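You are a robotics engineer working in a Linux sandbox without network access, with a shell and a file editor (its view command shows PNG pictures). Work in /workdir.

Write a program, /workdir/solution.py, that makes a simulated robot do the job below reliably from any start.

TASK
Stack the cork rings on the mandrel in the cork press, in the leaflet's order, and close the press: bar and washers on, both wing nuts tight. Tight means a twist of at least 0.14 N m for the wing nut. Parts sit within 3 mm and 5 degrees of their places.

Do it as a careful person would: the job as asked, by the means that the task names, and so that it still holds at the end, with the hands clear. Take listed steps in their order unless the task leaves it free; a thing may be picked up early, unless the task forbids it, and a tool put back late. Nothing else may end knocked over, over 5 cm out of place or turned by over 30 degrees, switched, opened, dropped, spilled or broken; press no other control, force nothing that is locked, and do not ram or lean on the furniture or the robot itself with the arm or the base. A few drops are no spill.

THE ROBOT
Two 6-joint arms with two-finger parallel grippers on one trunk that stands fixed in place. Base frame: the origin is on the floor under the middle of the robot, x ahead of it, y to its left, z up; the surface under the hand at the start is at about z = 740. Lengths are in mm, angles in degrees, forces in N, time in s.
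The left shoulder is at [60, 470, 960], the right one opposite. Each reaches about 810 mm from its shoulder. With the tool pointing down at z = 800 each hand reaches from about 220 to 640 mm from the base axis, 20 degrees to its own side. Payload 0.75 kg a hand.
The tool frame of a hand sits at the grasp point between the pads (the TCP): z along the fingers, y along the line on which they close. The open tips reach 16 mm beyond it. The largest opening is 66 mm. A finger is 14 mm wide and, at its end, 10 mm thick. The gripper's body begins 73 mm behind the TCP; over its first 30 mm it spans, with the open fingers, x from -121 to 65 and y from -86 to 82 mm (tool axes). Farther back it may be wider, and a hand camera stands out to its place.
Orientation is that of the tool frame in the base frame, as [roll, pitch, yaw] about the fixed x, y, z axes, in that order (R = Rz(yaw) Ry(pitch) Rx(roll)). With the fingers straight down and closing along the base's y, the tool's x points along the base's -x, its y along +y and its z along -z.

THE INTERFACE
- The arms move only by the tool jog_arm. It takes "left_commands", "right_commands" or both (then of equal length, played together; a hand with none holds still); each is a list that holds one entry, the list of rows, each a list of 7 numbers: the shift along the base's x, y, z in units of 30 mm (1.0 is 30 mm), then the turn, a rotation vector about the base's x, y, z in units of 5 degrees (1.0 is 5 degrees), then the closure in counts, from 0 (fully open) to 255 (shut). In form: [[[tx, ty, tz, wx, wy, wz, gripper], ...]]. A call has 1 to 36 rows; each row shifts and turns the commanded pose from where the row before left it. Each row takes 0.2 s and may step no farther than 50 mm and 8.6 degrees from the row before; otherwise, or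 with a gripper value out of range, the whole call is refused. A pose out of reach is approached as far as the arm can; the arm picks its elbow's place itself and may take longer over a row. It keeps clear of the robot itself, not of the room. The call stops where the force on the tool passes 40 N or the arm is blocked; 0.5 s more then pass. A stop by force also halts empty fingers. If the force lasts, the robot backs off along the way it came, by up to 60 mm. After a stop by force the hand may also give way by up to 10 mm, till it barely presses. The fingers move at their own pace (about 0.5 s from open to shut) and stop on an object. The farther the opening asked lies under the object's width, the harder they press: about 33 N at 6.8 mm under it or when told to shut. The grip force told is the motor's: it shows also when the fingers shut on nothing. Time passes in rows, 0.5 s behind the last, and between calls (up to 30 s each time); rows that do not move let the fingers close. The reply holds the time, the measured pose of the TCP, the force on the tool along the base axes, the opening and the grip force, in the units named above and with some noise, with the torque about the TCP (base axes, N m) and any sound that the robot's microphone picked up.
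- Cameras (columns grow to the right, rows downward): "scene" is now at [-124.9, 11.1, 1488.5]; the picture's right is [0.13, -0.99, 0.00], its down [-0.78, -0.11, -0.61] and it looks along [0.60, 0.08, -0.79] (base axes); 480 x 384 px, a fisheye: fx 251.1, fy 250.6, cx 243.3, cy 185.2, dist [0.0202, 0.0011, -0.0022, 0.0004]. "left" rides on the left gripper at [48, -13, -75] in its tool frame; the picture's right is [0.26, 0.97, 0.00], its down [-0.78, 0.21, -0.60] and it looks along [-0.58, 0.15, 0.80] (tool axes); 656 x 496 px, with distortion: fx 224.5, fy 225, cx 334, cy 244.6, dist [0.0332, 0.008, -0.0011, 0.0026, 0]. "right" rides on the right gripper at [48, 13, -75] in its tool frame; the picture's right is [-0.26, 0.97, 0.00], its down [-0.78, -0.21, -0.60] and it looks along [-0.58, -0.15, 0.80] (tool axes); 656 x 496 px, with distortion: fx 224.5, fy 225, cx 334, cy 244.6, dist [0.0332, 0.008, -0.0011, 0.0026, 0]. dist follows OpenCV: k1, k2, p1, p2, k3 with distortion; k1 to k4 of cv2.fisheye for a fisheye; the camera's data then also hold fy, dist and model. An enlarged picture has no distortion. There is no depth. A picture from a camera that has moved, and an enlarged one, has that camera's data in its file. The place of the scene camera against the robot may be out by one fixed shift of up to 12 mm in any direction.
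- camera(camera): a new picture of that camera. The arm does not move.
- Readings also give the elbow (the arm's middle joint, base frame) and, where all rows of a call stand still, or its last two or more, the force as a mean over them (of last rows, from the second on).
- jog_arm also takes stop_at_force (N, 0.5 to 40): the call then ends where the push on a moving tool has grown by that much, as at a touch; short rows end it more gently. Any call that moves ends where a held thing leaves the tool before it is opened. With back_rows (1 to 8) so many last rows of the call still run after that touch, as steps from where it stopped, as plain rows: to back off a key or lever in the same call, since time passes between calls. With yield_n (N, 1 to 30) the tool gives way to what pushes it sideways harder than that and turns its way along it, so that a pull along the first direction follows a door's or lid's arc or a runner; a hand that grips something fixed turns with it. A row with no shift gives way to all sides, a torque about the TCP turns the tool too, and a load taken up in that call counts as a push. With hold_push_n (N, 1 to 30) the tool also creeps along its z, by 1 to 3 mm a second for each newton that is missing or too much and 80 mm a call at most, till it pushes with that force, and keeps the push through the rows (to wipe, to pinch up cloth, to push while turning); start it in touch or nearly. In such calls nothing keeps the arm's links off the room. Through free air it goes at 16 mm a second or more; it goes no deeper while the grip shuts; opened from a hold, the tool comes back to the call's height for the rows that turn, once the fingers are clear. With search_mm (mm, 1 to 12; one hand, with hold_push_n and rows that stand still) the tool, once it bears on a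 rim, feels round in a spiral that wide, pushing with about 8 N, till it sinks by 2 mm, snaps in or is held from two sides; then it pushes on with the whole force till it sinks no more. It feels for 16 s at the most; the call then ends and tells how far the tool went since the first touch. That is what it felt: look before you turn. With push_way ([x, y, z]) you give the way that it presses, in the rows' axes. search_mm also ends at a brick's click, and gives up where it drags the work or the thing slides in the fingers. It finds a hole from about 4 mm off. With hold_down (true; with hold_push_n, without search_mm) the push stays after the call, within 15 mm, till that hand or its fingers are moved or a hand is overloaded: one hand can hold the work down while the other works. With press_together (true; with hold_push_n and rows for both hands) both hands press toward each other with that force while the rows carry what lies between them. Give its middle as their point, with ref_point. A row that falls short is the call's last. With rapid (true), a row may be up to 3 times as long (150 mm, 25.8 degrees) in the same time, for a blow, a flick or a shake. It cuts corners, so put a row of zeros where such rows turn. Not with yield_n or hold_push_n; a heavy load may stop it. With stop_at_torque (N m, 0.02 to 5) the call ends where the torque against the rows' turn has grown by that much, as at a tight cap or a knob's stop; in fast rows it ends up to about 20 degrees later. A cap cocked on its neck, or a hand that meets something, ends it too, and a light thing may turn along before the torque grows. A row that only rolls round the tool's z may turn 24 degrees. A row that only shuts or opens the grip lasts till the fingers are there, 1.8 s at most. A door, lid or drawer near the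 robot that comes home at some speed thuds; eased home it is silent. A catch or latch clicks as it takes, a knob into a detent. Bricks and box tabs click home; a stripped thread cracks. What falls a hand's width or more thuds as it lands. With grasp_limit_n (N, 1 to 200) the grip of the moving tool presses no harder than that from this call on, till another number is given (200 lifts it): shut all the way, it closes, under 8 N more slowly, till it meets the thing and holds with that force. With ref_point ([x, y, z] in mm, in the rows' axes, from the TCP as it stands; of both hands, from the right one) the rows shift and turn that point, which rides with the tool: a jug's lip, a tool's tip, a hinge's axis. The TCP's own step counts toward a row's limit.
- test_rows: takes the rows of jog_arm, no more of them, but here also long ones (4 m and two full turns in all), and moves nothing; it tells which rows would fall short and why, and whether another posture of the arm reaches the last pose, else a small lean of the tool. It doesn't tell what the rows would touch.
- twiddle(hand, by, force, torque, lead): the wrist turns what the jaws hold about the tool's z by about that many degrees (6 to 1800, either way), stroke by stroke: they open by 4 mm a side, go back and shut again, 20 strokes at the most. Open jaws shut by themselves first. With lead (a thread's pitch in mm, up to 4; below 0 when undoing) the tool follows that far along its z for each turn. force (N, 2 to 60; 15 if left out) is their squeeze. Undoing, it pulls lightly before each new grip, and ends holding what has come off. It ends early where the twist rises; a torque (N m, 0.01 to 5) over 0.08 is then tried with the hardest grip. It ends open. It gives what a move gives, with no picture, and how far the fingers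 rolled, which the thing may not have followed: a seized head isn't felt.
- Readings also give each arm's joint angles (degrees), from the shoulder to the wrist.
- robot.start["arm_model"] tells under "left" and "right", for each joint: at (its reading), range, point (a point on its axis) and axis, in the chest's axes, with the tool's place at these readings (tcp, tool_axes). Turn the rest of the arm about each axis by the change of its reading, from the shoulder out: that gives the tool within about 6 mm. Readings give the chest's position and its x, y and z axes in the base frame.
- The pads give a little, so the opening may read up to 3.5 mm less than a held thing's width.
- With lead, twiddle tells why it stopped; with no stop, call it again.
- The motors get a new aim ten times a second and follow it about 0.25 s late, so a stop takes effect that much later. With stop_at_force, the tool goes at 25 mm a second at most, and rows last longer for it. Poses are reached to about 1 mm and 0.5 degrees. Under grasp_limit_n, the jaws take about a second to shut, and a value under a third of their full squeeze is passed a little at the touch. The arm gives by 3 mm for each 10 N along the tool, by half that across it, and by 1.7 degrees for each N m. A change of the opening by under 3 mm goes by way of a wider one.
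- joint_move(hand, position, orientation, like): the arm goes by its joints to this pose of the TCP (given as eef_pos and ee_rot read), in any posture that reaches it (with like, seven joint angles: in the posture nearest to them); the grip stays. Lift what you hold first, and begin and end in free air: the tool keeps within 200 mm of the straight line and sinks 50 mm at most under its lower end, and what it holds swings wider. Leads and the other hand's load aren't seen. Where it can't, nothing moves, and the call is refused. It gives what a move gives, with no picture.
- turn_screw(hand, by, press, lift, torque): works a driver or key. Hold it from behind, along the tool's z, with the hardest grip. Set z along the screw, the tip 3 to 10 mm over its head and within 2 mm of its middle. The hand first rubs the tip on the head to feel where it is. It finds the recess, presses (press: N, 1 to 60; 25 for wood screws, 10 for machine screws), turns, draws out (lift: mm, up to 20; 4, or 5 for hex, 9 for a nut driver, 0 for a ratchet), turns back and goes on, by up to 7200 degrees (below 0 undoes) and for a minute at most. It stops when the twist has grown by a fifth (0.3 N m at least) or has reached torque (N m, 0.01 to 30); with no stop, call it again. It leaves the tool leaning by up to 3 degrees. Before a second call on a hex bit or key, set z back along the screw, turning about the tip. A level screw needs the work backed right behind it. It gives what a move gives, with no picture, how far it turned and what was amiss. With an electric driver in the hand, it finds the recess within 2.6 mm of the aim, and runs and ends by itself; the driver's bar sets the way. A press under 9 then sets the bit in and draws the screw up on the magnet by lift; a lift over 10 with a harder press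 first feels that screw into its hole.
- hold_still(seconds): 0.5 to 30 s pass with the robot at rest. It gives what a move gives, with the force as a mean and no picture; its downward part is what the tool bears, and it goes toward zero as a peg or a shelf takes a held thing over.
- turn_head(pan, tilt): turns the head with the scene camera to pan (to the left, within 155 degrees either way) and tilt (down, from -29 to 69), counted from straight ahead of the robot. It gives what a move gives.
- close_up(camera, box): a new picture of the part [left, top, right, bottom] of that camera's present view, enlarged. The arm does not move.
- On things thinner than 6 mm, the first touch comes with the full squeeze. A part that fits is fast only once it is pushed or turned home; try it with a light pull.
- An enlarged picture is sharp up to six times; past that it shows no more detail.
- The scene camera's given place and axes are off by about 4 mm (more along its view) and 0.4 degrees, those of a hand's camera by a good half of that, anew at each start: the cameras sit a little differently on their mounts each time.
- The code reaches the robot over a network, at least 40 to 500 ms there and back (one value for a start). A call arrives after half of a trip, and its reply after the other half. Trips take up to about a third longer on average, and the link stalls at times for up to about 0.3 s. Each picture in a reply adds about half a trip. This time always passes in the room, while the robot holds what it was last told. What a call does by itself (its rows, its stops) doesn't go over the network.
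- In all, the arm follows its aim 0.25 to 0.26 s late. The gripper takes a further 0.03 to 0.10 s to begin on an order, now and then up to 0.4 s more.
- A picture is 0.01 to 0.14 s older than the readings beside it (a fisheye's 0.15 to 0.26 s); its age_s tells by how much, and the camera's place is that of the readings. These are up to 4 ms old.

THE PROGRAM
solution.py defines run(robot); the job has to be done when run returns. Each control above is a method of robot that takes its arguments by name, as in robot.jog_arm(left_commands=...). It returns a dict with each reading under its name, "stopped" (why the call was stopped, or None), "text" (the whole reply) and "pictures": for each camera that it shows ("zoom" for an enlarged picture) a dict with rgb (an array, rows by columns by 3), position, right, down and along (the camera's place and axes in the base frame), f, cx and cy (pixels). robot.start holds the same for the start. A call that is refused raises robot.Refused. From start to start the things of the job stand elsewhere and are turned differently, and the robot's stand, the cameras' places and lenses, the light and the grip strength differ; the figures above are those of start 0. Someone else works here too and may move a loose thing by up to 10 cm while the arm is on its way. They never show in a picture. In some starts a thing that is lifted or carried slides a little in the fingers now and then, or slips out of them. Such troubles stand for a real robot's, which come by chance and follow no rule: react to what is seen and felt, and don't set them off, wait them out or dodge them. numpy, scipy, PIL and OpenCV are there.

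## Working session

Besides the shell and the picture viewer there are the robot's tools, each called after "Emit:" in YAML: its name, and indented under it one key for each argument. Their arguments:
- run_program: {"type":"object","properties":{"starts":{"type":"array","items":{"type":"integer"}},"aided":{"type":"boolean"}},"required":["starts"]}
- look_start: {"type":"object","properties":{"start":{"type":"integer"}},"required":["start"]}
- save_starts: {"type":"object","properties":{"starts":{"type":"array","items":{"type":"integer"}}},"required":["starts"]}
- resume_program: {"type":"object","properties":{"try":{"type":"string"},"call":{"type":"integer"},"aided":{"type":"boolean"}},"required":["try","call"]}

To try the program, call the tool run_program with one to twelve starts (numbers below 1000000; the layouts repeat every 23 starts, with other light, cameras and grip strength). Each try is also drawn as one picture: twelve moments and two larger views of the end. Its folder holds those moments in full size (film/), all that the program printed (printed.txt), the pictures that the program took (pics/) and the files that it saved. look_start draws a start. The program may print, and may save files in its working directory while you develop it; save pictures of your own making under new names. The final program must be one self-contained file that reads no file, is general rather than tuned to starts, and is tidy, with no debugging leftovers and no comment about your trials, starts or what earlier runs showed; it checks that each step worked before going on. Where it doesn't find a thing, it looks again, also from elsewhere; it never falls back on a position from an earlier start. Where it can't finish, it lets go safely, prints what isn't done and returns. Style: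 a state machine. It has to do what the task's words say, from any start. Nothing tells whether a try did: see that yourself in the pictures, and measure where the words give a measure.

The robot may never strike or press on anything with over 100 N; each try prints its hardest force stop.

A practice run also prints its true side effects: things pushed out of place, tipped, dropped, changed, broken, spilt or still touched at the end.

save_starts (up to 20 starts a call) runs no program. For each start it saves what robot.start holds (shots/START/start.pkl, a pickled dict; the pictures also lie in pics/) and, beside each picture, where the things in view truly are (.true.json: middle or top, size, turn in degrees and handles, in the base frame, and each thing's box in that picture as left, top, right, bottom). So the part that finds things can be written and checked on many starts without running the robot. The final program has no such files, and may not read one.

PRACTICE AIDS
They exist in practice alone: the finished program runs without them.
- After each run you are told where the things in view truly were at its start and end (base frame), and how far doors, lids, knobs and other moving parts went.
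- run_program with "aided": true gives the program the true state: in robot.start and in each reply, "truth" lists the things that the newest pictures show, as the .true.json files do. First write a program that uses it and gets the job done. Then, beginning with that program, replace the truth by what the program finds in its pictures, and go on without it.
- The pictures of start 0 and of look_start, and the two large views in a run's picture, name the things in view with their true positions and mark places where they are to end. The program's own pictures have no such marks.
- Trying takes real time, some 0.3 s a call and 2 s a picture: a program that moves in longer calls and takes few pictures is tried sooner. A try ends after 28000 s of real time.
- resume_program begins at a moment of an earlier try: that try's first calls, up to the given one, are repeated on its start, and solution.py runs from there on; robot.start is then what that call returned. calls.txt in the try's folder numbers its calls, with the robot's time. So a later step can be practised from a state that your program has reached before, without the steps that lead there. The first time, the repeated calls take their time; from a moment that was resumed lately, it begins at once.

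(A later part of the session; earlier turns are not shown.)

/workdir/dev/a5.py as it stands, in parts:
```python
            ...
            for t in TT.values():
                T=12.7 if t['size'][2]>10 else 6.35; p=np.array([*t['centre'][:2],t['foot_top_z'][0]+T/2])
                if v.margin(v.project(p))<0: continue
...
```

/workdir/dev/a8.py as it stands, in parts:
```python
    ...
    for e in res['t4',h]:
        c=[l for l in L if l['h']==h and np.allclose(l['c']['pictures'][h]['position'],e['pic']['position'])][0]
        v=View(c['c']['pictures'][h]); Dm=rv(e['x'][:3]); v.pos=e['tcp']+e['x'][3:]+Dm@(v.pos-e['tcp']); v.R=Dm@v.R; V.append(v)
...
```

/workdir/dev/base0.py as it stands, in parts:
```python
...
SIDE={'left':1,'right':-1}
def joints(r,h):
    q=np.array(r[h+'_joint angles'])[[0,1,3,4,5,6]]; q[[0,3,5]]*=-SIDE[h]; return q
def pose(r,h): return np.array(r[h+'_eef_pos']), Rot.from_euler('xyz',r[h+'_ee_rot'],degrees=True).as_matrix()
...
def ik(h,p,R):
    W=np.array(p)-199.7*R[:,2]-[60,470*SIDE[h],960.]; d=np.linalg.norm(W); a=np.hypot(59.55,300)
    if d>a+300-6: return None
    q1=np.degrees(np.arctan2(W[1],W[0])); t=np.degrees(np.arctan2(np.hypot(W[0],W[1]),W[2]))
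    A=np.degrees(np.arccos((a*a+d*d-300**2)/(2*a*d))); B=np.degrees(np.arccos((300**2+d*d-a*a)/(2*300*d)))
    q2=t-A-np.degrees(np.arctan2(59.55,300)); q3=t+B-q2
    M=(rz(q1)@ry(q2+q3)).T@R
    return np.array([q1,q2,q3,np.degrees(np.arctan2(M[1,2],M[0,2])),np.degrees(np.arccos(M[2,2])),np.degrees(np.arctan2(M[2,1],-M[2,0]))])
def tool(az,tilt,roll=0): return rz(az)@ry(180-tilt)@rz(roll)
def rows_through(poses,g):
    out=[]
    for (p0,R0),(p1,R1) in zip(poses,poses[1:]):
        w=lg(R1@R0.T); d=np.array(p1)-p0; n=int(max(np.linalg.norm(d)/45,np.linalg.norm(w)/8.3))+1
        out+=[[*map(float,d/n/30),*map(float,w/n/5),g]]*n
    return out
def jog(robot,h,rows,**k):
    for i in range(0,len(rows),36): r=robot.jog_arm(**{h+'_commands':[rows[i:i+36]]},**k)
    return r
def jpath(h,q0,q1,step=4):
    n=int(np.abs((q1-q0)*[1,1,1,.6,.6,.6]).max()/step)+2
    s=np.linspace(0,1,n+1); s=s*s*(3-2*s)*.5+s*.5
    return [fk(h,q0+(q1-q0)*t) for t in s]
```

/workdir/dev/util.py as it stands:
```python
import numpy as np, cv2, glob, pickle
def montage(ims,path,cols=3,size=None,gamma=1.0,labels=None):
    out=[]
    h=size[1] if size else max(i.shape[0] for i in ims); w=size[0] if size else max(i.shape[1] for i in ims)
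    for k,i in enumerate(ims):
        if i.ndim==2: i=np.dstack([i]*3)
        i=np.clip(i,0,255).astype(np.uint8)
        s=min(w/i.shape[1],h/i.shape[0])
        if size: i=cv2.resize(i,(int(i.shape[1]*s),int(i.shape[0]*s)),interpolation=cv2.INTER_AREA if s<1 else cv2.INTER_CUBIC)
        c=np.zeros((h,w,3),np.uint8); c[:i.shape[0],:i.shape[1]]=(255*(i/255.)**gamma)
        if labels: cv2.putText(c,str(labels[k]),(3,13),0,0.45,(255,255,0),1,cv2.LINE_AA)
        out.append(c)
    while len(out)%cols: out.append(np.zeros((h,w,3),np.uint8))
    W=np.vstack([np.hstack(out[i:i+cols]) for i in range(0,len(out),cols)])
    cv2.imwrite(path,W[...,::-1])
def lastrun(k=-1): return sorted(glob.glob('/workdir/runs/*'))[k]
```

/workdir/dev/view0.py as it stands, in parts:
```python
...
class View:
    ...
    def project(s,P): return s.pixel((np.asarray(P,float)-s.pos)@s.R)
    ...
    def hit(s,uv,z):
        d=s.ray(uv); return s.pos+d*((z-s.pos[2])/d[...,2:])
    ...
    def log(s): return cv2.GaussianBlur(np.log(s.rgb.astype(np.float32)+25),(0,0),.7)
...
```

View /workdir/pics/a.png

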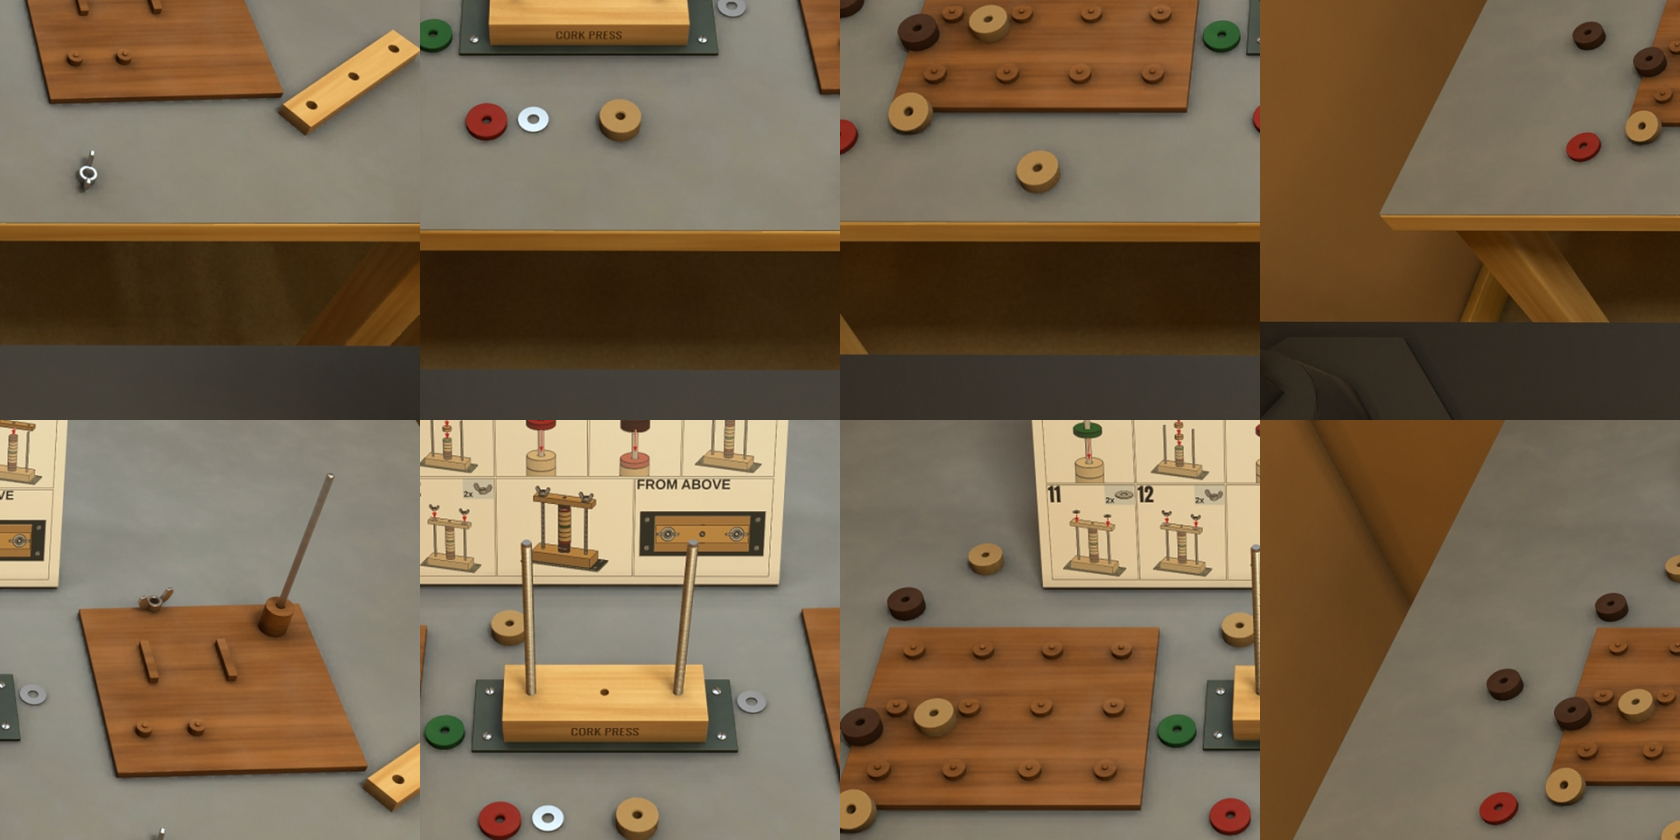

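```bash
cd /workdir/dev; python3 -c "
from view0 import *
d=pickle.load(open('/workdir/runs/005_start4/out.pkl','rb'))
v=View(d[2]['pictures']['zoom']); print(v.hit([88*480/420,175*480/420],750))
v=View(d[6]['pictures']['zoom']); print(v.hit([155*480/420,181*480/420],755), v.hit([277*480/420,186*480/420],778))
v=View(d[7]['pictures']['zoom']); print(v.hit([185*480/420,272*480/420],770))
v=View(d[1]['pictures']['scene']); print(v.pos)
print(v.project([[240,-600,740],[240,0,740],[240,750,740],[780,750,740],[780,0,740],[780,-600,740],[640,-560,930],[560,0,940],[850,0,1000]]))
"
cat > e3.py <<'E'
def run(robot):
    r=robot.start; log=[]; h='right'
    robot.turn_head(pan=0,tilt=48)
    park={h:ik(h,[300,480*SIDE[h],1080],tool(0,0)) for h in SIDE}
    for g in SIDE: r=jog(robot,g,rows_through(jpath(g,joints(r,g),park[g]),0))
    def to(p,R,n=2):
        nonlocal r
        q=ik(h,p,R)
        if q is None: print('no',p); return False
        for i in range(n): r=jog(robot,h,rows_through(jpath(h,joints(r,h),q),0)+[[0]*7]*2)
        return True
    def shot(tag,P):
        c=robot.camera(camera=h); v=View(c['pictures'][h]); u=np.clip(v.project(P),[94,71],[562,425])
        z=robot.close_up(camera=h,box=[int(u[0]-94),int(u[1]-71),int(u[0]+94),int(u[1]+71)])
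        log.append(dict(tag=tag,r={k:r[k] for k in r if k!='pictures'},wide=c['pictures'][h],zoom=z['pictures']['zoom']))
    for tag,P,views in (('nut',[372,-213,750],[(40,-10,70),(0,30,70),(80,30,70)]),('washer',[423,14,742],[(50,10,70)]),('ring',[418,-53,750],[(50,10,65),(40,30,70)]),
        ('hole',[528,-35,770],[(0,30,110)]),('stud',[528,-94,925],[(20,30,60),(30,50,60)]),('mandrel',[617,-380,920],[(10,20,60),(10,50,60)]),('stand',[617,-380,775],[(10,35,110)]),('bar',[469,-485,754],[(0,-10,90),(30,25,90)])):
        P=np.array(P,float)
        for az,tilt,d in views:
            R=tool(az,tilt); p=P-d*R[:,2]
            if to(p-40*R[:,2]+[0,0,20],R,1) and to(p,R): shot(tag,P)
        p,R=pose(r,h); r=jog(robot,h,rows_through([(p,R),(p+[-80,-40,max(0,1020-p[2])*(tag in('hole','stud','mandrel'))+30],R)],0))
    pickle.dump(log,open('out.pkl','wb'))
E
(cat base0.py; tail -n +2 view0.py; cat e3.py) > ../solution.py
```

```text
[ 374.41 -241.28  750.  ]
[ 659.53 -289.46  755.  ] [ 628.61 -392.04  778.  ]
[536.49 -39.96 770.  ]
[-119.4   -0.1 1494.9]
[[402.96 248.11]
 [243.25 257.32]
 [ 55.26 244.49]
 [ 99.1  153.59]
 [243.24 149.88]
 [362.82 152.39]
 [379.11 139.75]
 [243.24 146.52]
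 [243.24  92.94]]
```

```bash
cd /workdir/dev; sed -i 's/\[372,-213,750\]/[368,-233,750]/' e3.py; (cat base0.py; tail -n +2 view0.py; cat e3.py) > ../solution.py
```

```text
(no output)
```

Emit:
run_program:
  starts: [4]

```text
start 4: the program ran to its end; ended at 128 s after 81 calls; force stops 0; side effects: none; picture: runs/009_start4/film.png
truly, at the start (base frame, mm): burl cork ring middle [654.0, 352.0, 746.0], turned -68.0 degrees; burl cork ring middle [501.0, 353.0, 754.0], turned 20.0 degrees; trim cork ring middle [419.0, 50.0, 743.0], turned 2.0 degrees; plain cork ring middle [715.0, 290.0, 746.0], turned 90.0 degrees; plain cork ring middle [418.0, -53.0, 746.0], turned -157.0 degrees; plain cork ring middle [620.0, 49.0, 746.0], turned 74.0 degrees; trim cork ring middle [506.0, 97.0, 743.0], turned 127.0 degrees; plain cork ring middle [418.0, 340.0, 751.0], turned -16.0 degrees; plain cork ring middle [511.0, 295.0, 754.0], turned 47.0 degrees; plain cork ring middle [366.0, 229.0, 746.0], turned 160.0 degrees; trim cork ring middle [401.0, 397.0, 743.0], turned -16.0 degrees; burl cork ring middle [545.0, 432.0, 746.0], turned -83.0 degrees; steel mandrel middle [617.0, -380.0, 836.0], turned 92.0 degrees; press bar middle [469.0, -485.0, 747.0], turned -56.0 degrees; wide washer middle [540.0, -151.0, 741.0], turned 41.0 degrees; wide washer middle [423.0, 14.0, 741.0], turned -5.0 degrees
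truly, at the end (base frame, mm): burl cork ring middle [654.0, 352.0, 746.0], turned -68.0 degrees; burl cork ring middle [501.0, 353.0, 754.0], turned 20.0 degrees; trim cork ring middle [419.0, 50.0, 743.0], turned 2.0 degrees; plain cork ring middle [715.0, 290.0, 746.0], turned 90.0 degrees; plain cork ring middle [418.0, -53.0, 746.0], turned -157.0 degrees; plain cork ring middle [620.0, 49.0, 746.0], turned 74.0 degrees; trim cork ring middle [506.0, 97.0, 743.0], turned 127.0 degrees; plain cork ring middle [418.0, 340.0, 751.0], turned -16.0 degrees; plain cork ring middle [511.0, 295.0, 754.0], turned 47.0 degrees; plain cork ring middle [366.0, 229.0, 746.0], turned 160.0 degrees; trim cork ring middle [401.0, 397.0, 743.0], turned -16.0 degrees; burl cork ring middle [545.0, 432.0, 746.0], turned -83.0 degrees; steel mandrel middle [617.0, -380.0, 836.0], turned 92.0 degrees; press bar middle [469.0, -485.0, 747.0], turned -56.0 degrees; wide washer middle [423.0, 14.0, 741.0], turned -5.0 degrees; wing nut middle [368.0, -231.0, 749.0], turned 164.0 degrees
```

```bash
cd /workdir/dev; python3 -c "
from view0 import *
from util import *
d=pickle.load(open('/workdir/runs/009_start4/out.pkl','rb'))
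montage([r['zoom']['rgb'] for r in d],'../pics/a.png',4,size=(460,348),labels=[r['tag'] for r in d])
"
```

```text
(no output)
```

View /workdir/pics/a.png

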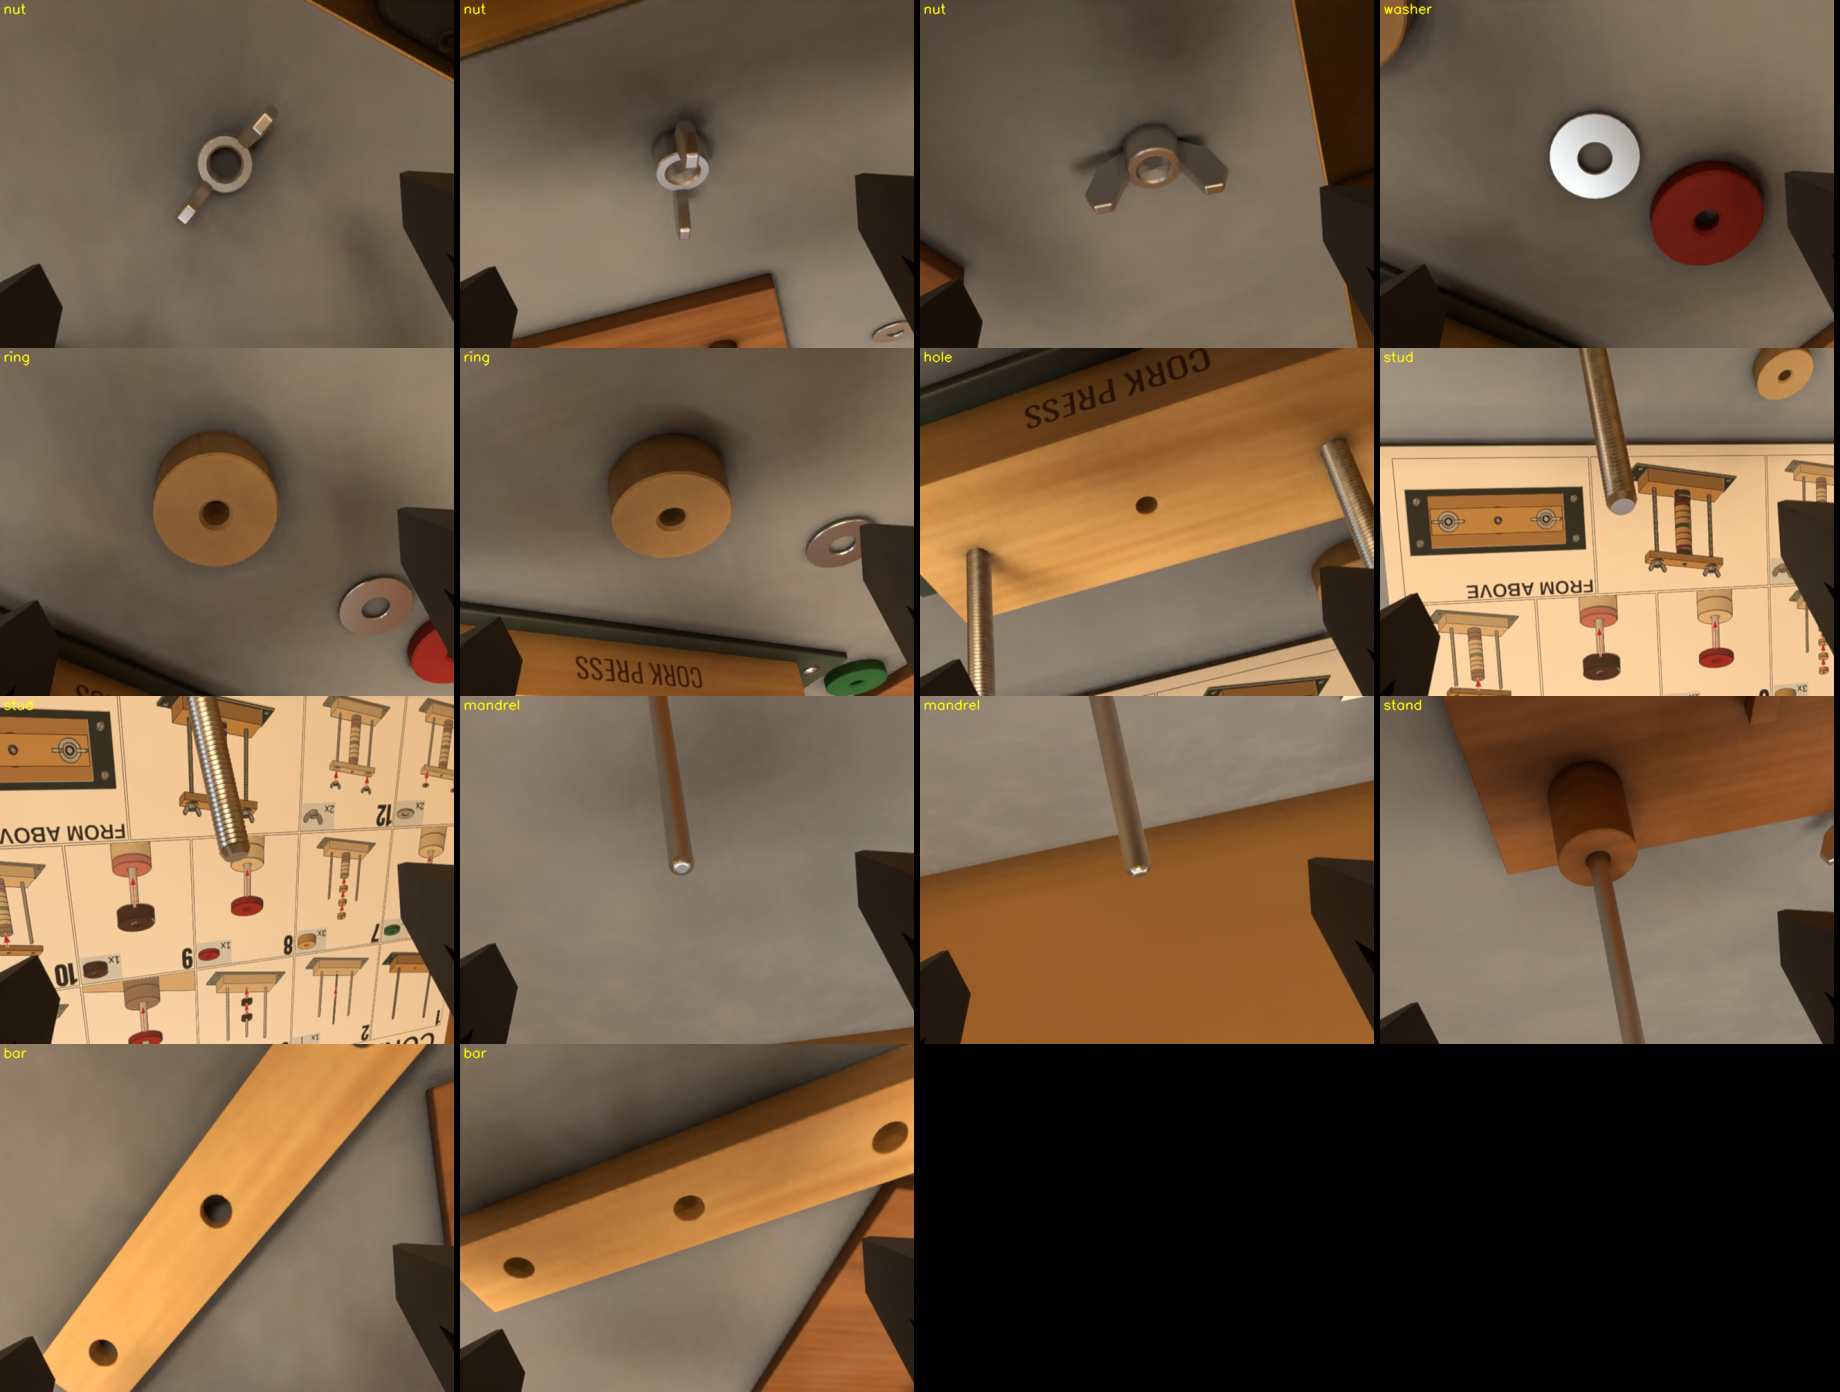

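```bash
mkdir -p /workdir/src && cd /workdir/src && cat > a_geometry.py <<'E'
from dataclasses import dataclass, field
from functools import cached_property, lru_cache

import cv2
import numpy as np
from scipy.spatial import ConvexHull
from scipy.spatial.transform import Rotation

# ---------------------------------------------------------------------------------------------
# Geometry. Lengths are in mm, angles in degrees; a pose is a 4 x 4 matrix.
# ---------------------------------------------------------------------------------------------

UP = np.array([0.0, 0.0, 1.0])


def unit(v):
    return v / (np.linalg.norm(v, axis=-1, keepdims=True) + 1e-12)


def rot(vector):
    """The rotation matrix of a rotation vector."""
    return cv2.Rodrigues(np.radians(np.asarray(vector, float)))[0]


def rotvec(matrix):
    return Rotation.from_matrix(matrix).as_rotvec(degrees=True)


def rot_y(angle):
    return rot([0, angle, 0])


def rot_z(angle):
    return rot([0, 0, angle])


def swing(a, b):
    """The smallest rotation that turns direction a into direction b."""
    return rot(unit(np.cross(a, b) + [1e-9, 0, 0]) * angle_between(a, b))


def angle_between(a, b):
    return np.degrees(np.arctan2(np.linalg.norm(np.cross(a, b)), np.dot(a, b)))


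def heading(v):
    return np.degrees(np.arctan2(v[1], v[0]))


def wrap(angle, period=360):
    return (angle + period / 2) % period - period / 2


def frame(origin=(0, 0, 0), axes=None):
    pose = np.eye(4)
    pose[:3, 3] = origin
    if axes is not None:
        pose[:3, :3] = axes
    return pose


def inverse(pose):
    return frame(-pose[:3, 3] @ pose[:3, :3], pose[:3, :3].T)


def apply(pose, points):
    return np.asarray(points, float) @ pose[:3, :3].T + pose[:3, 3]


def shifted(pose, shift):
    return frame(pose[:3, 3] + shift, pose[:3, :3])


def nudged(pose, x):
    """The pose shifted by x[:3] and turned about its own origin by x[3:6]."""
    return frame(pose[:3, 3] + x[:3], rot(x[3:6]) @ pose[:3, :3])


def difference(pose, base):
    """The nudge that takes base to pose."""
    return np.r_[pose[:3, 3] - base[:3, 3], rotvec(pose[:3, :3] @ base[:3, :3].T)]


def span(a, b):
    """The level distance between two points."""
    return float(np.hypot(a[0] - b[0], a[1] - b[1]))


def jacobian(function, x, steps):
    base = function(x)
    columns = [(function(x + step * e) - base) / step for e, step in zip(np.eye(len(x)), steps)]
    return base, np.stack(columns, -1)


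class Solid:
    """A convex body, held as its corners and its outward face planes."""

    def __init__(self, corners, planes=None):
        self.corners = np.asarray(corners, float)
        if planes is None:
            planes = np.unique(ConvexHull(self.corners).equations.round(6), axis=0)
        self.planes = planes
        self.low, self.high = self.corners.min(0), self.corners.max(0)
        self.middle = (self.low + self.high) / 2
        self.radius = np.linalg.norm(self.corners - self.middle, axis=1).max()

    def at(self, pose):
        normals = self.planes[:, :3] @ pose[:3, :3].T
        return Solid(apply(pose, self.corners), np.c_[normals, self.planes[:, 3] - normals @ pose[:3, 3]])

    def gap(self, other):
        """A lower bound of the distance to another solid; below zero where they overlap."""
        return max((b.corners @ a.planes[:, :3].T + a.planes[:, 3]).min(0).max()
                   for a, b in ((self, other), (other, self)))

    def hides(self, eye, points, skin=0.25):
        """Which points lie behind or inside this solid, seen from the eye."""
        height = self.planes[:, :3] @ eye + self.planes[:, 3] + skin
        rate = (points - eye) @ self.planes[:, :3].T + 1e-12
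        crossing = -height / rate
        enter = np.where(rate < 0, crossing, 0).max(1)
        leave = np.where(rate > 0, crossing, 1).min(1)
        return np.maximum(enter, 0) < np.minimum(leave, 1)


E
cat > b_shapes.py <<'E'
# ---------------------------------------------------------------------------------------------
# The shapes of the things: solids to keep clear of, and edges to find in pictures.
# ---------------------------------------------------------------------------------------------

def segment(a, b, step):
    """Edge samples (point, tangent) along a straight line."""
    a, b = np.asarray(a, float), np.asarray(b, float)
    count = max(1, round(np.linalg.norm(b - a) / step))
    share = (np.arange(count) + 0.5) / count
    return np.stack([a + share[:, None] * (b - a), np.tile(unit(b - a), (count, 1))], 1)


def circle(radius, centre, count):
    """Edge samples (point, tangent) round a level circle."""
    angles = 2 * np.pi * np.arange(count) / count
    c, s = np.cos(angles), np.sin(angles)
    return np.stack([radius * np.c_[c, s, 0 * c] + centre, np.c_[-s, c, 0 * c]], 1)


class Shape:
    """Boxes, upright cylinders and holes in a thing's own frame."""

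    def __init__(self, step):
        self.step, self.solids, self.rods = step, [], []
        self.lines = np.zeros((0, 2, 3))

    def draw(self, *samples):
        self.lines = np.concatenate([self.lines, *samples])
        return self

    def prism(self, lower, upper, drawn=True):
        self.solids.append(Solid(np.r_[lower, upper]))
        for i in range(len(lower) if drawn else 0):
            self.draw(*(segment(a, b, self.step) for a, b in
                        ((lower[i - 1], lower[i]), (upper[i - 1], upper[i]), (lower[i], upper[i]))))
        return self

    def box(self, xs, ys, zs, drawn=True):
        outline = [(xs[0], ys[0]), (xs[1], ys[0]), (xs[1], ys[1]), (xs[0], ys[1])]
        return self.prism(*(np.array([(x, y, z) for x, y in outline], float) for z in zs), drawn)

    def rim(self, radius, z, x=0, y=0):
        return self.draw(circle(radius, [x, y, z], max(10, round(6.3 * radius / self.step))))

    def cylinder(self, radius, zs, x=0, y=0, rims=(0, 1)):
        self.solids.append(Solid(np.concatenate([circle(radius, [x, y, z], 16)[:, 0] for z in zs])))
        self.rods.append((np.array([x, y, 0.0]), radius, zs))
        for k in rims:
            self.rim(radius, zs[k], x, y)
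        return self

    def edges(self, eye):
        """All edge samples, with the cylinders' flanks as an eye in the shape's frame sees them."""
        flanks = []
        for foot, radius, zs in self.rods:
            distance = span(eye, foot)
            if distance > 1.2 * radius and zs[1] - zs[0] > 2 * self.step:
                for side in (-1, 1):
                    turn = heading(eye - foot) + side * np.degrees(np.arccos(radius / distance))
                    point = foot + rot_z(turn)[:, 0] * radius
                    flanks.append(segment(point + zs[0] * UP, point + zs[1] * UP, self.step))
        return np.concatenate([self.lines, *flanks])


def disc_shape(radius, height, bore):
    shape = Shape(1.5).cylinder(radius, (-height / 2, height / 2))
    return shape.rim(bore, height / 2).rim(bore, -height / 2)


E
cat > c_view.py <<'E'
# ---------------------------------------------------------------------------------------------
# Pictures, and fitting shapes to their edges.
# ---------------------------------------------------------------------------------------------

class View:
    """A picture with its camera's pose (x right, y down, z along) and lens."""

    def __init__(self, rgb, pose, focal, centre, distortion=None, fisheye=False):
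        self.rgb, self.pose = rgb, pose
        self.focal, self.centre = np.asarray(focal, float), np.asarray(centre, float)
        self.distortion, self.fisheye = distortion, fisheye
        self.blinds = []

    @classmethod
    def of(cls, picture):
        u, _, v = np.linalg.svd(np.array([picture["right"], picture["down"], picture["along"]]).T)
        return cls(picture["rgb"], frame(picture["position"], u @ v),
                   (picture["f"], picture.get("fy", picture["f"])), (picture["cx"], picture["cy"]),
                   picture.get("dist"), picture.get("model") == "fisheye")

    @property
    def eye(self):
        return self.pose[:3, 3]

    def pixel(self, local):
        """The pixels of points given in the camera's frame."""
        xy = np.clip(local[..., :2] / np.maximum(local[..., 2:], 1e-3), -30, 30)
        if self.distortion is not None:
            k, r2 = self.distortion, (xy * xy).sum(-1, keepdims=True)
            if self.fisheye:
                r = np.sqrt(r2) + 1e-9
                t = np.arctan(r)
                xy = xy / r * t * np.polyval([k[3], k[2], k[1], k[0], 1], t * t)
            else:
                r2, a, b = np.minimum(r2, 4), xy[..., :1], xy[..., 1:]
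                xy = xy * (1 + k[0] * r2 + k[1] * r2 ** 2) + (r2 < 4) * np.concatenate(
                    [2 * k[2] * a * b + k[3] * (r2 + 2 * a * a), k[2] * (r2 + 2 * b * b) + 2 * k[3] * a * b], -1)
        return xy * self.focal + self.centre

    def project(self, points):
        return self.pixel((np.asarray(points, float) - self.eye) @ self.pose[:3, :3])

    def ray(self, pixels):
        pixels = np.asarray(pixels, float)
        local = np.concatenate([(pixels - self.centre) / self.focal, np.ones_like(pixels[..., :1])], -1)
        for _ in range(0 if self.distortion is None else 25):
            local[..., :2] += 0.7 * (pixels - self.pixel(local)) / self.focal
        return unit(local) @ self.pose[:3, :3].T

    def hit(self, pixels, z):
        """Where the rays of these pixels meet the level z."""
        ray = self.ray(pixels)
        return self.eye + ray * (z - self.eye[2]) / ray[..., 2:]

    def scale(self, point):
        """Pixels to a millimetre at that point."""
        return self.focal[0] / max((point - self.eye) @ self.pose[:3, 2], 10)

    def margin(self, pixels):
        rows, columns = self.rgb.shape[:2]
        return np.minimum(pixels, np.array([columns - 1, rows - 1]) - pixels).min(-1)

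    @staticmethod
    def sample(image, pixels):
        grid = np.atleast_2d(pixels).astype(np.float32).reshape(-1, np.atleast_2d(pixels).shape[-2], 2)
        values = cv2.remap(image, grid, None, cv2.INTER_LINEAR, borderMode=cv2.BORDER_REPLICATE)
        return values.reshape(np.shape(pixels)[:-1] + image.shape[2:])

    @cached_property
    def tone(self):
        return cv2.GaussianBlur(np.log(self.rgb.astype(np.float32) + 25), (0, 0), 0.7)

    @cached_property
    def grain(self):
        """The edges' strength and direction, as a vector at twice their normal's angle."""
        gx, gy = (cv2.Sobel(self.tone, cv2.CV_32F, k, 1 - k, scale=1 / 8) for k in (1, 0))
        xx, xy, yy = (gx * gx).mean(2), (gx * gy).mean(2), (gy * gy).mean(2)
        power = xx + yy + 1e-9
        weight = 1 / (power + 0.02 * np.sqrt(power))
        return np.dstack([(xx - yy) * weight, 2 * xy * weight])

    def outline(self, shape, pose, solids=(), border=2):
        """The shape's edge samples in sight: own points, pixels and normals in the picture."""
        eye = apply(inverse(pose), self.eye)
        edges = shape.edges(eye)
        points = apply(pose, edges[:, 0])
        pixels = self.project(points)
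        keep = np.flatnonzero(self.margin(pixels) > border)
        for solid in shape.solids:
            keep = keep[~solid.hides(eye, edges[keep, 0])]
        if len(keep):
            middle = points[keep].mean(0)
            toward, reach = unit(middle - self.eye), np.linalg.norm(points[keep] - middle, axis=1).max()
            for solid in (*solids, *self.blinds):
                if np.linalg.norm(np.cross(solid.middle - self.eye, toward)) < solid.radius + reach:
                    keep = keep[~solid.hides(self.eye, points[keep])]
        tangents = unit(self.project(apply(pose, edges[keep, 0] + 0.1 * edges[keep, 1])) - pixels[keep])
        return edges[keep, 0], pixels[keep], tangents[:, ::-1] * [-1, 1]

    def nearest_edges(self, pixels, normals, width):
        """For each sample, the offset of the best edge along its normal, and that edge's worth."""
        offsets = np.arange(-np.ceil(width) - 1, np.ceil(width) + 1.01, 0.5)
        line = pixels[:, None] + offsets[None, :, None] * normals[:, None]
        along = (normals[:, ::-1] * [1, -1])[:, None]
        profile = sum(self.sample(self.tone, line + k * along) for k in (-1.5, 0, 1.5)) / 3
        slope = np.sqrt(((profile[:, 2:] - profile[:, :-2]) ** 2).mean(2))
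        left, here, right = slope[:, :-2], slope[:, 1:-1], slope[:, 2:]
        offsets = offsets[2:-2]
        merit = (here >= right) * (here > left) * here / (here + 0.03) * np.exp(-0.7 * (offsets / width) ** 2)
        best = np.arange(len(pixels)), merit.argmax(1)
        bend = np.minimum(left[best] - 2 * here[best] + right[best], -1e-9)
        shift = np.clip(0.25 * (left[best] - right[best]) / bend, -0.3, 0.3)
        return offsets[best[1]] + shift, (merit[best] > 0) * here[best] ** 2 / (here[best] ** 2 + 0.012 ** 2)

    def votes(self, pixels, normals, reach):
        """How well an outline matches the picture's edges at each shift of up to reach pixels."""
        size = 2 * reach + 1
        low = np.round(pixels.min(0)).astype(int) - reach
        high = np.round(pixels.max(0)).astype(int) + reach + 1
        patch = cv2.warpAffine(self.grain, np.float32([[1, 0, -low[0]], [0, 1, -low[1]]]),
                               tuple(map(int, high - low)), flags=cv2.INTER_NEAREST)
        even, odd = cv2.split(patch)
        total = np.zeros((size, size), np.float32)
        for (u, v), (a, b) in zip(np.round(pixels).astype(int) - low - reach, normals):
            window = np.s_[v:v + size, u:u + size]
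            total += cv2.max(cv2.addWeighted(even[window], a * a - b * b, odd[window], 2 * a * b, 0), 0)
        return total / len(pixels)


def slide(view, shape, pose, reach, solids=()):
    """Search across the line of sight, by up to reach mm, for the best match: (score, pose)."""
    centre = pose[:3, 3]
    reach = int(min(reach * view.scale(centre), 250)) + 1
    _, pixels, normals = view.outline(shape, pose, solids, border=-reach / 2)
    if len(pixels) < 12:
        return 0.0, pose
    stride = len(pixels) // 150 + 1
    votes = view.votes(pixels[::stride], normals[::stride], reach)
    _, score, _, peak = cv2.minMaxLoc(cv2.GaussianBlur(votes, (0, 0), 0.8))
    ray = view.ray(view.project(centre) + peak - reach)
    return score, frame(view.eye + ray * np.linalg.norm(centre - view.eye), pose[:3, :3])


@dataclass
class Fit:
    x: np.ndarray            # the parameters found
    score: float             # the share of the edge samples that lie on an edge
    count: int               # the number of samples in sight
    information: np.ndarray  # the inverse covariance that the picture alone gives


def snap(items, place, sigma, widths=(5, 3, 2, 1.5), solids=()):
    """Fit parameters x, of prior spread sigma, so that each (view, shape) at place(x) meets its edges."""
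    sigma = np.maximum(np.asarray(sigma, float), 1e-4)
    x = np.zeros(len(sigma))
    for width in widths:
        seen = [view.outline(shape, pose, solids) for (view, shape), pose in zip(items, place(x))]
        live = [k for k, (points, _, _) in enumerate(seen) if len(points)]
        if sum(len(seen[k][0]) for k in live) < 10:
            return Fit(x, 0.0, 0, np.zeros((len(x), len(x))))
        offset, worth = map(np.concatenate, zip(*(items[k][0].nearest_edges(*seen[k][1:], width) for k in live)))

        def travel(y):
            poses = place(y)
            return np.concatenate([((items[k][0].project(apply(poses[k], seen[k][0])) - seen[k][1])
                                    * seen[k][2]).sum(1) for k in live])

        slope = jacobian(travel, x, np.full(len(x), 0.01))[1]
        start, miss = x, offset
        for strictness in (0.7, 0.5, 0.4, 0.3, 0.3):
            weight = worth / (1 + (miss / (width * strictness)) ** 2) ** 2 / 0.5 ** 2
            information = slope.T @ (slope * weight[:, None])
            x = x + np.linalg.solve(information + np.diag(sigma ** -2), slope.T @ (weight * miss) - x / sigma ** 2)
            miss = offset - slope @ (x - start)
    return Fit(x, float(np.mean(worth * np.exp(-(miss / 0.8) ** 2))), len(miss), information)


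def fit_pose(views, shape, pose, sigma, widths=(5, 3, 2, 1.5), solids=()):
    """Refine one thing's pose in these views: (fit, pose)."""
    fit = snap([(view, shape) for view in views], lambda x: [nudged(pose, x)] * len(views), sigma, widths, solids)
    return fit, nudged(pose, fit.x)


E
cat > /workdir/dev/lib.py <<'E'
import glob, pickle, sys, time, json
for _f in sorted(glob.glob('/workdir/src/[a-y]_*.py')):
    exec(compile(open(_f).read(), _f, 'exec'), globals())
from util import montage, lastrun
np.set_printoptions(precision=2, suppress=True, linewidth=200)
def overlay(view, pts, box=None, k=2, cols=((0,255,255),(255,0,255),(0,255,0),(255,255,0)), gamma=1.0):
    im = view.rgb
    if box is None: box = (0, 0, im.shape[1], im.shape[0])
    box = [int(b) for b in box]
    M = np.float32([[k,0,-box[0]*k+(k-1)/2],[0,k,-box[1]*k+(k-1)/2]])
    im = cv2.warpAffine(im, M, (int((box[2]-box[0])*k), int((box[3]-box[1])*k)), flags=cv2.INTER_CUBIC)
    im = (255*(im/255.)**gamma).astype(np.uint8)
    for i, P in enumerate(pts):
        for u in (np.asarray(P).reshape(-1,2)-box[:2])*k+(k-1)/2:
            if np.abs(u).max()<1e4: cv2.circle(im, tuple(np.round(u*8).astype(int)), 6, cols[i%len(cols)], -1, cv2.LINE_AA, 3)
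    return im
E
cd /workdir/dev; python3 -c "
from lib import *
d=pickle.load(open('/workdir/runs/009_start4/out.pkl','rb'))
I=[]
for k,c in ((0,(325,235)),(1,(322,250)),(2,(337,243)),(7,(345,200)),(9,(315,225)),(4,(308,228))):
    v=View.of(d[k]['zoom']); I.append(overlay(v,[],(c[0]-110,c[1]-100,c[0]+110,c[1]+100),2.5,gamma=.8)); print(v.focal,v.pose[:3,3],v.ray(c))
montage(I,'../pics/a.png',3)
"
```

```text
[787.8 787.8] [ 342.  -239.1  900.2] [ 0.16  0.02 -0.99]
[788.2 788.2] [ 253.1 -222.8  849.4] [ 0.75 -0.08 -0.66]
[787.8 787.8] [ 336.4 -342.7  851.9] [ 0.2   0.72 -0.67]
[788.2 788.2] [ 419.6 -121.1 1014.9] [ 0.72  0.21 -0.67]
[788.2 788.2] [ 524.8 -385.  1027.8] [ 0.63  0.02 -0.78]
[788.2 788.2] [ 361.  -102.6  878. ] [ 0.38  0.3  -0.87]
```

View /workdir/pics/a.png

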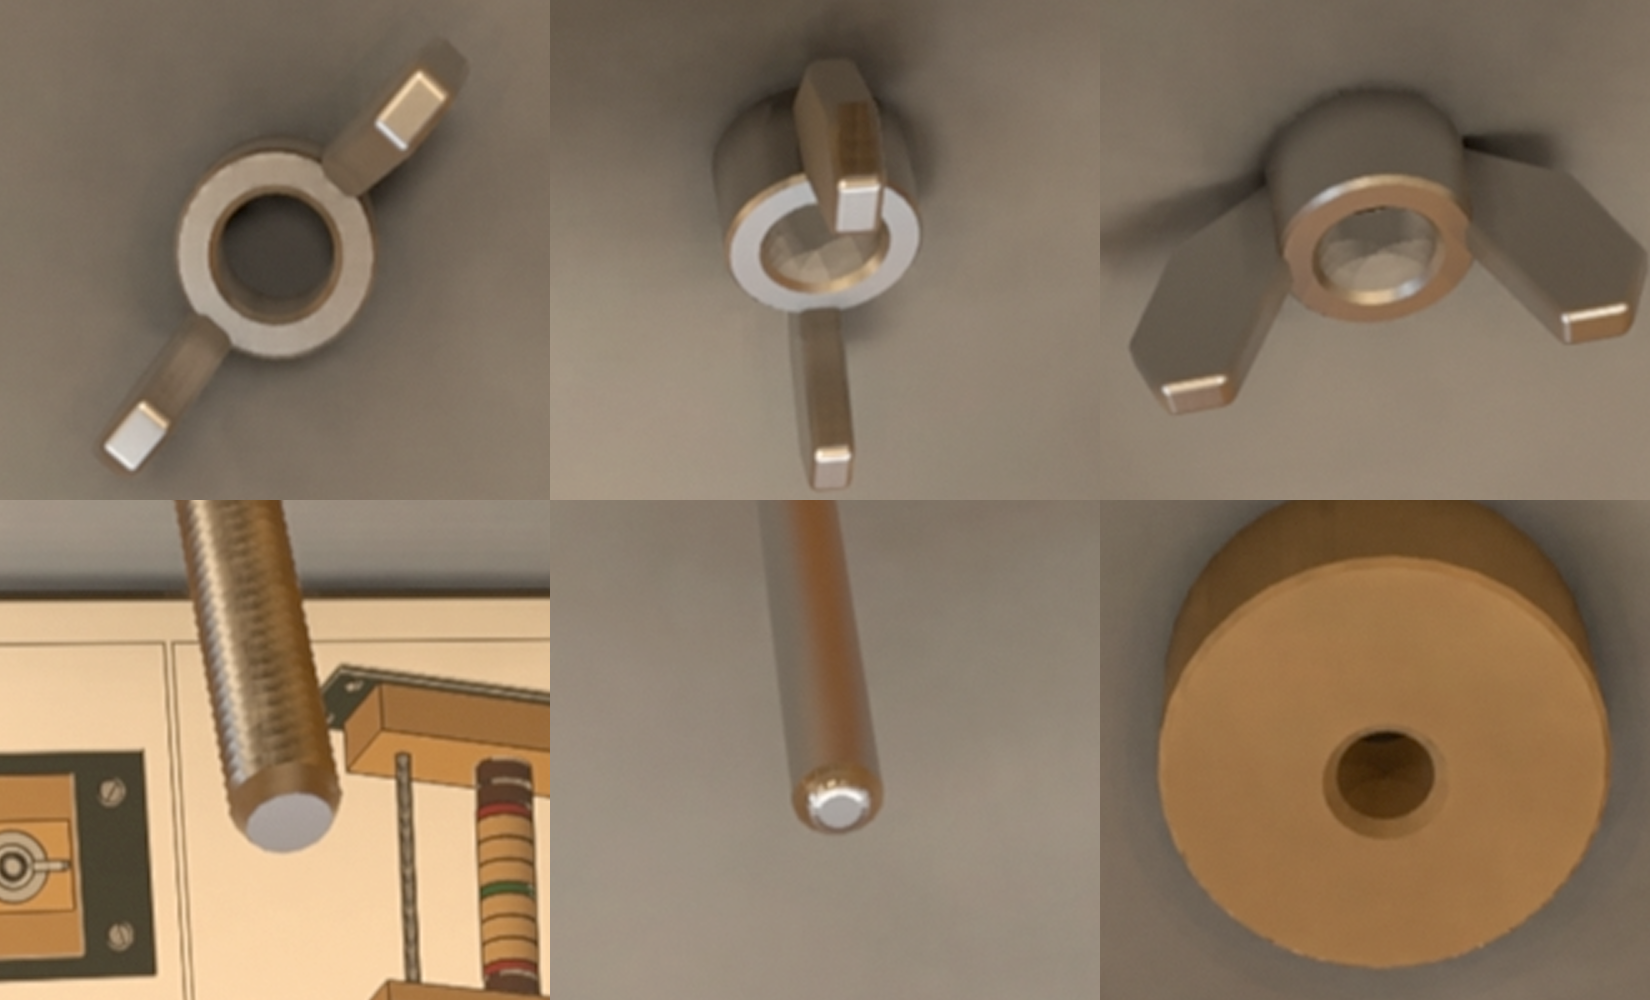

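```bash
cd /workdir/src && cat > d_survey.py <<'E'
# ---------------------------------------------------------------------------------------------
# Finding the things in a plan of the table, pieced together from the scene camera's close-ups.
# ---------------------------------------------------------------------------------------------

TABLE = 740.0
PLAN_X, PLAN_Y, PLAN_PIXEL = (220, 900), (-760, 820), 0.6


def make_plan(tiles):
    """One view straight down from the tiles' common eye."""
    eye = tiles[0].eye
    size = [round((high - low) / PLAN_PIXEL) for low, high in (PLAN_X, PLAN_Y)]
    plan = View(None, frame(eye, [[0, -1, 0], [-1, 0, 0], [0, 0, -1]]), [(eye[2] - TABLE) / PLAN_PIXEL] * 2,
                [(PLAN_Y[1] - eye[1]) / PLAN_PIXEL, (PLAN_X[1] - eye[0]) / PLAN_PIXEL])
    total = np.zeros((*size, 4), np.float32)

    def lens(view):
        return np.array([[view.focal[0], 0, view.centre[0]], [0, view.focal[1], view.centre[1]], [0, 0, 1]])

    for tile in tiles:
        inside = np.pad(np.ones(np.subtract(tile.rgb.shape[:2], 4), np.uint8), 2)
        weight = cv2.distanceTransform(inside, cv2.DIST_L1, 3)[..., None] ** 3
        mapping = lens(plan) @ plan.pose[:3, :3].T @ tile.pose[:3, :3] @ np.linalg.inv(lens(tile))
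        total += cv2.warpPerspective(np.dstack([tile.rgb * weight, weight]), mapping, size[::-1])
    plan.rgb = total[..., :3] / (total[..., 3:] + 1e-6)
    return plan


E
cd /workdir/dev; cat > b1.py <<'E'
from lib import *
def load(s):
    d=pickle.load(open(f'/workdir/runs/005_start{s}/out.pkl','rb'))
    return make_plan([View.of(r['pictures']['zoom']) for r in d[2:11]]), d[1]['truth']
def true_cam(plan,truth):
    rings=[t for t in truth if 'cork' in t['name'] and t['tilt']==0]
    sh={13:disc_shape(15.5,13,3.6),6:disc_shape(15.5,6,3.6)}
    P=[];U=[]
    for t in rings:
        s=sh[int(t['size'][2])]; T=frame([*t['centre'][:2],t['foot_top_z'][0]+t['size'][2]/2]); sc,T2=slide(plan,s,T,25)
        f,T3=fit_pose([plan],s,T2,[2,2,.01,0,0,0])
        if f.score>.4: P.append(T[:3,3]); U.append(plan.project(T3[:3,3]))
    from scipy.optimize import least_squares
    T0=plan.pose.copy()
    def res(x): plan.pose=nudged(T0,x); return np.r_[(plan.project(P)-U).ravel()/.6,x/[10,10,10,.4,.4,.4]]
    r=least_squares(res,np.zeros(6),loss='soft_l1'); res(r.x)
    return r.x,len(P),np.abs(r.fun[:-6]).max()*.6
if __name__=='__main__':
    for s in range(12):
        t=time.time(); plan,truth=load(s); print(s,*true_cam(plan,truth),round(time.time()-t,1))
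        if s==6:
            pts=[plan.project([[x,y,748] for x in np.arange(300,800,50) for y in np.arange(-500,601,50)])]
            im=overlay(plan,pts,(0,0,2633,1133),.7)
            for x in range(300,800,100): cv2.putText(im,str(x),tuple((plan.project([x,600,748])*.7).astype(int)),0,.5,(255,255,0))
            for y in range(-500,601,100): cv2.putText(im,str(y),tuple((plan.project([300,y,748])*.7+[0,20]).astype(int)),0,.5,(255,255,0))
            cv2.imwrite('../pics/a.png',im[...,::-1])
E
python3 b1.py
```

```text
0 [ 4.06  1.71 -9.33 -0.12  0.41 -0.3 ] 11 1.7268605100541663 3.3
1 [-3.55  3.05 -3.42 -0.19  0.23  0.14] 9 1.1218210441616066 2.6
2 [ 2.06 -5.33 -9.37  0.07  0.55 -0.04] 9 1.0484033216700936 2.3
3 [ 4.9  -0.53 -5.71 -0.15  0.11  0.1 ] 10 1.2862928766085133 2.3
4 [ -2.43  -1.01 -11.6    0.47  -0.02   0.33] 11 0.7246555185508896 2.3
5 [-4.76  2.05 -1.8  -0.29 -0.11 -0.08] 12 1.3038336420822816 2.4
6 [-11.03  -1.11  -1.67   0.12   0.1   -0.28] 10 1.5216705165723854 2.7
7 [-6.86  0.91 -1.35 -0.24 -0.17  0.26] 7 0.7972168895253163 2.4
8 [ 3.82  2.25 -3.35 -0.07  0.42 -0.36] 9 1.3050633701642482 2.1
9 [-5.69 -4.17  1.06 -0.03 -0.03 -0.19] 9 0.996180275367692 2.3
10 [ 1.43 -1.66 -6.71 -0.02 -0.03  0.07] 10 1.3572942411117312 2.3
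11 [ 3.87  3.31 -5.32  0.07 -0.05 -0.09] 11 0.9280790480704582 2.5
```

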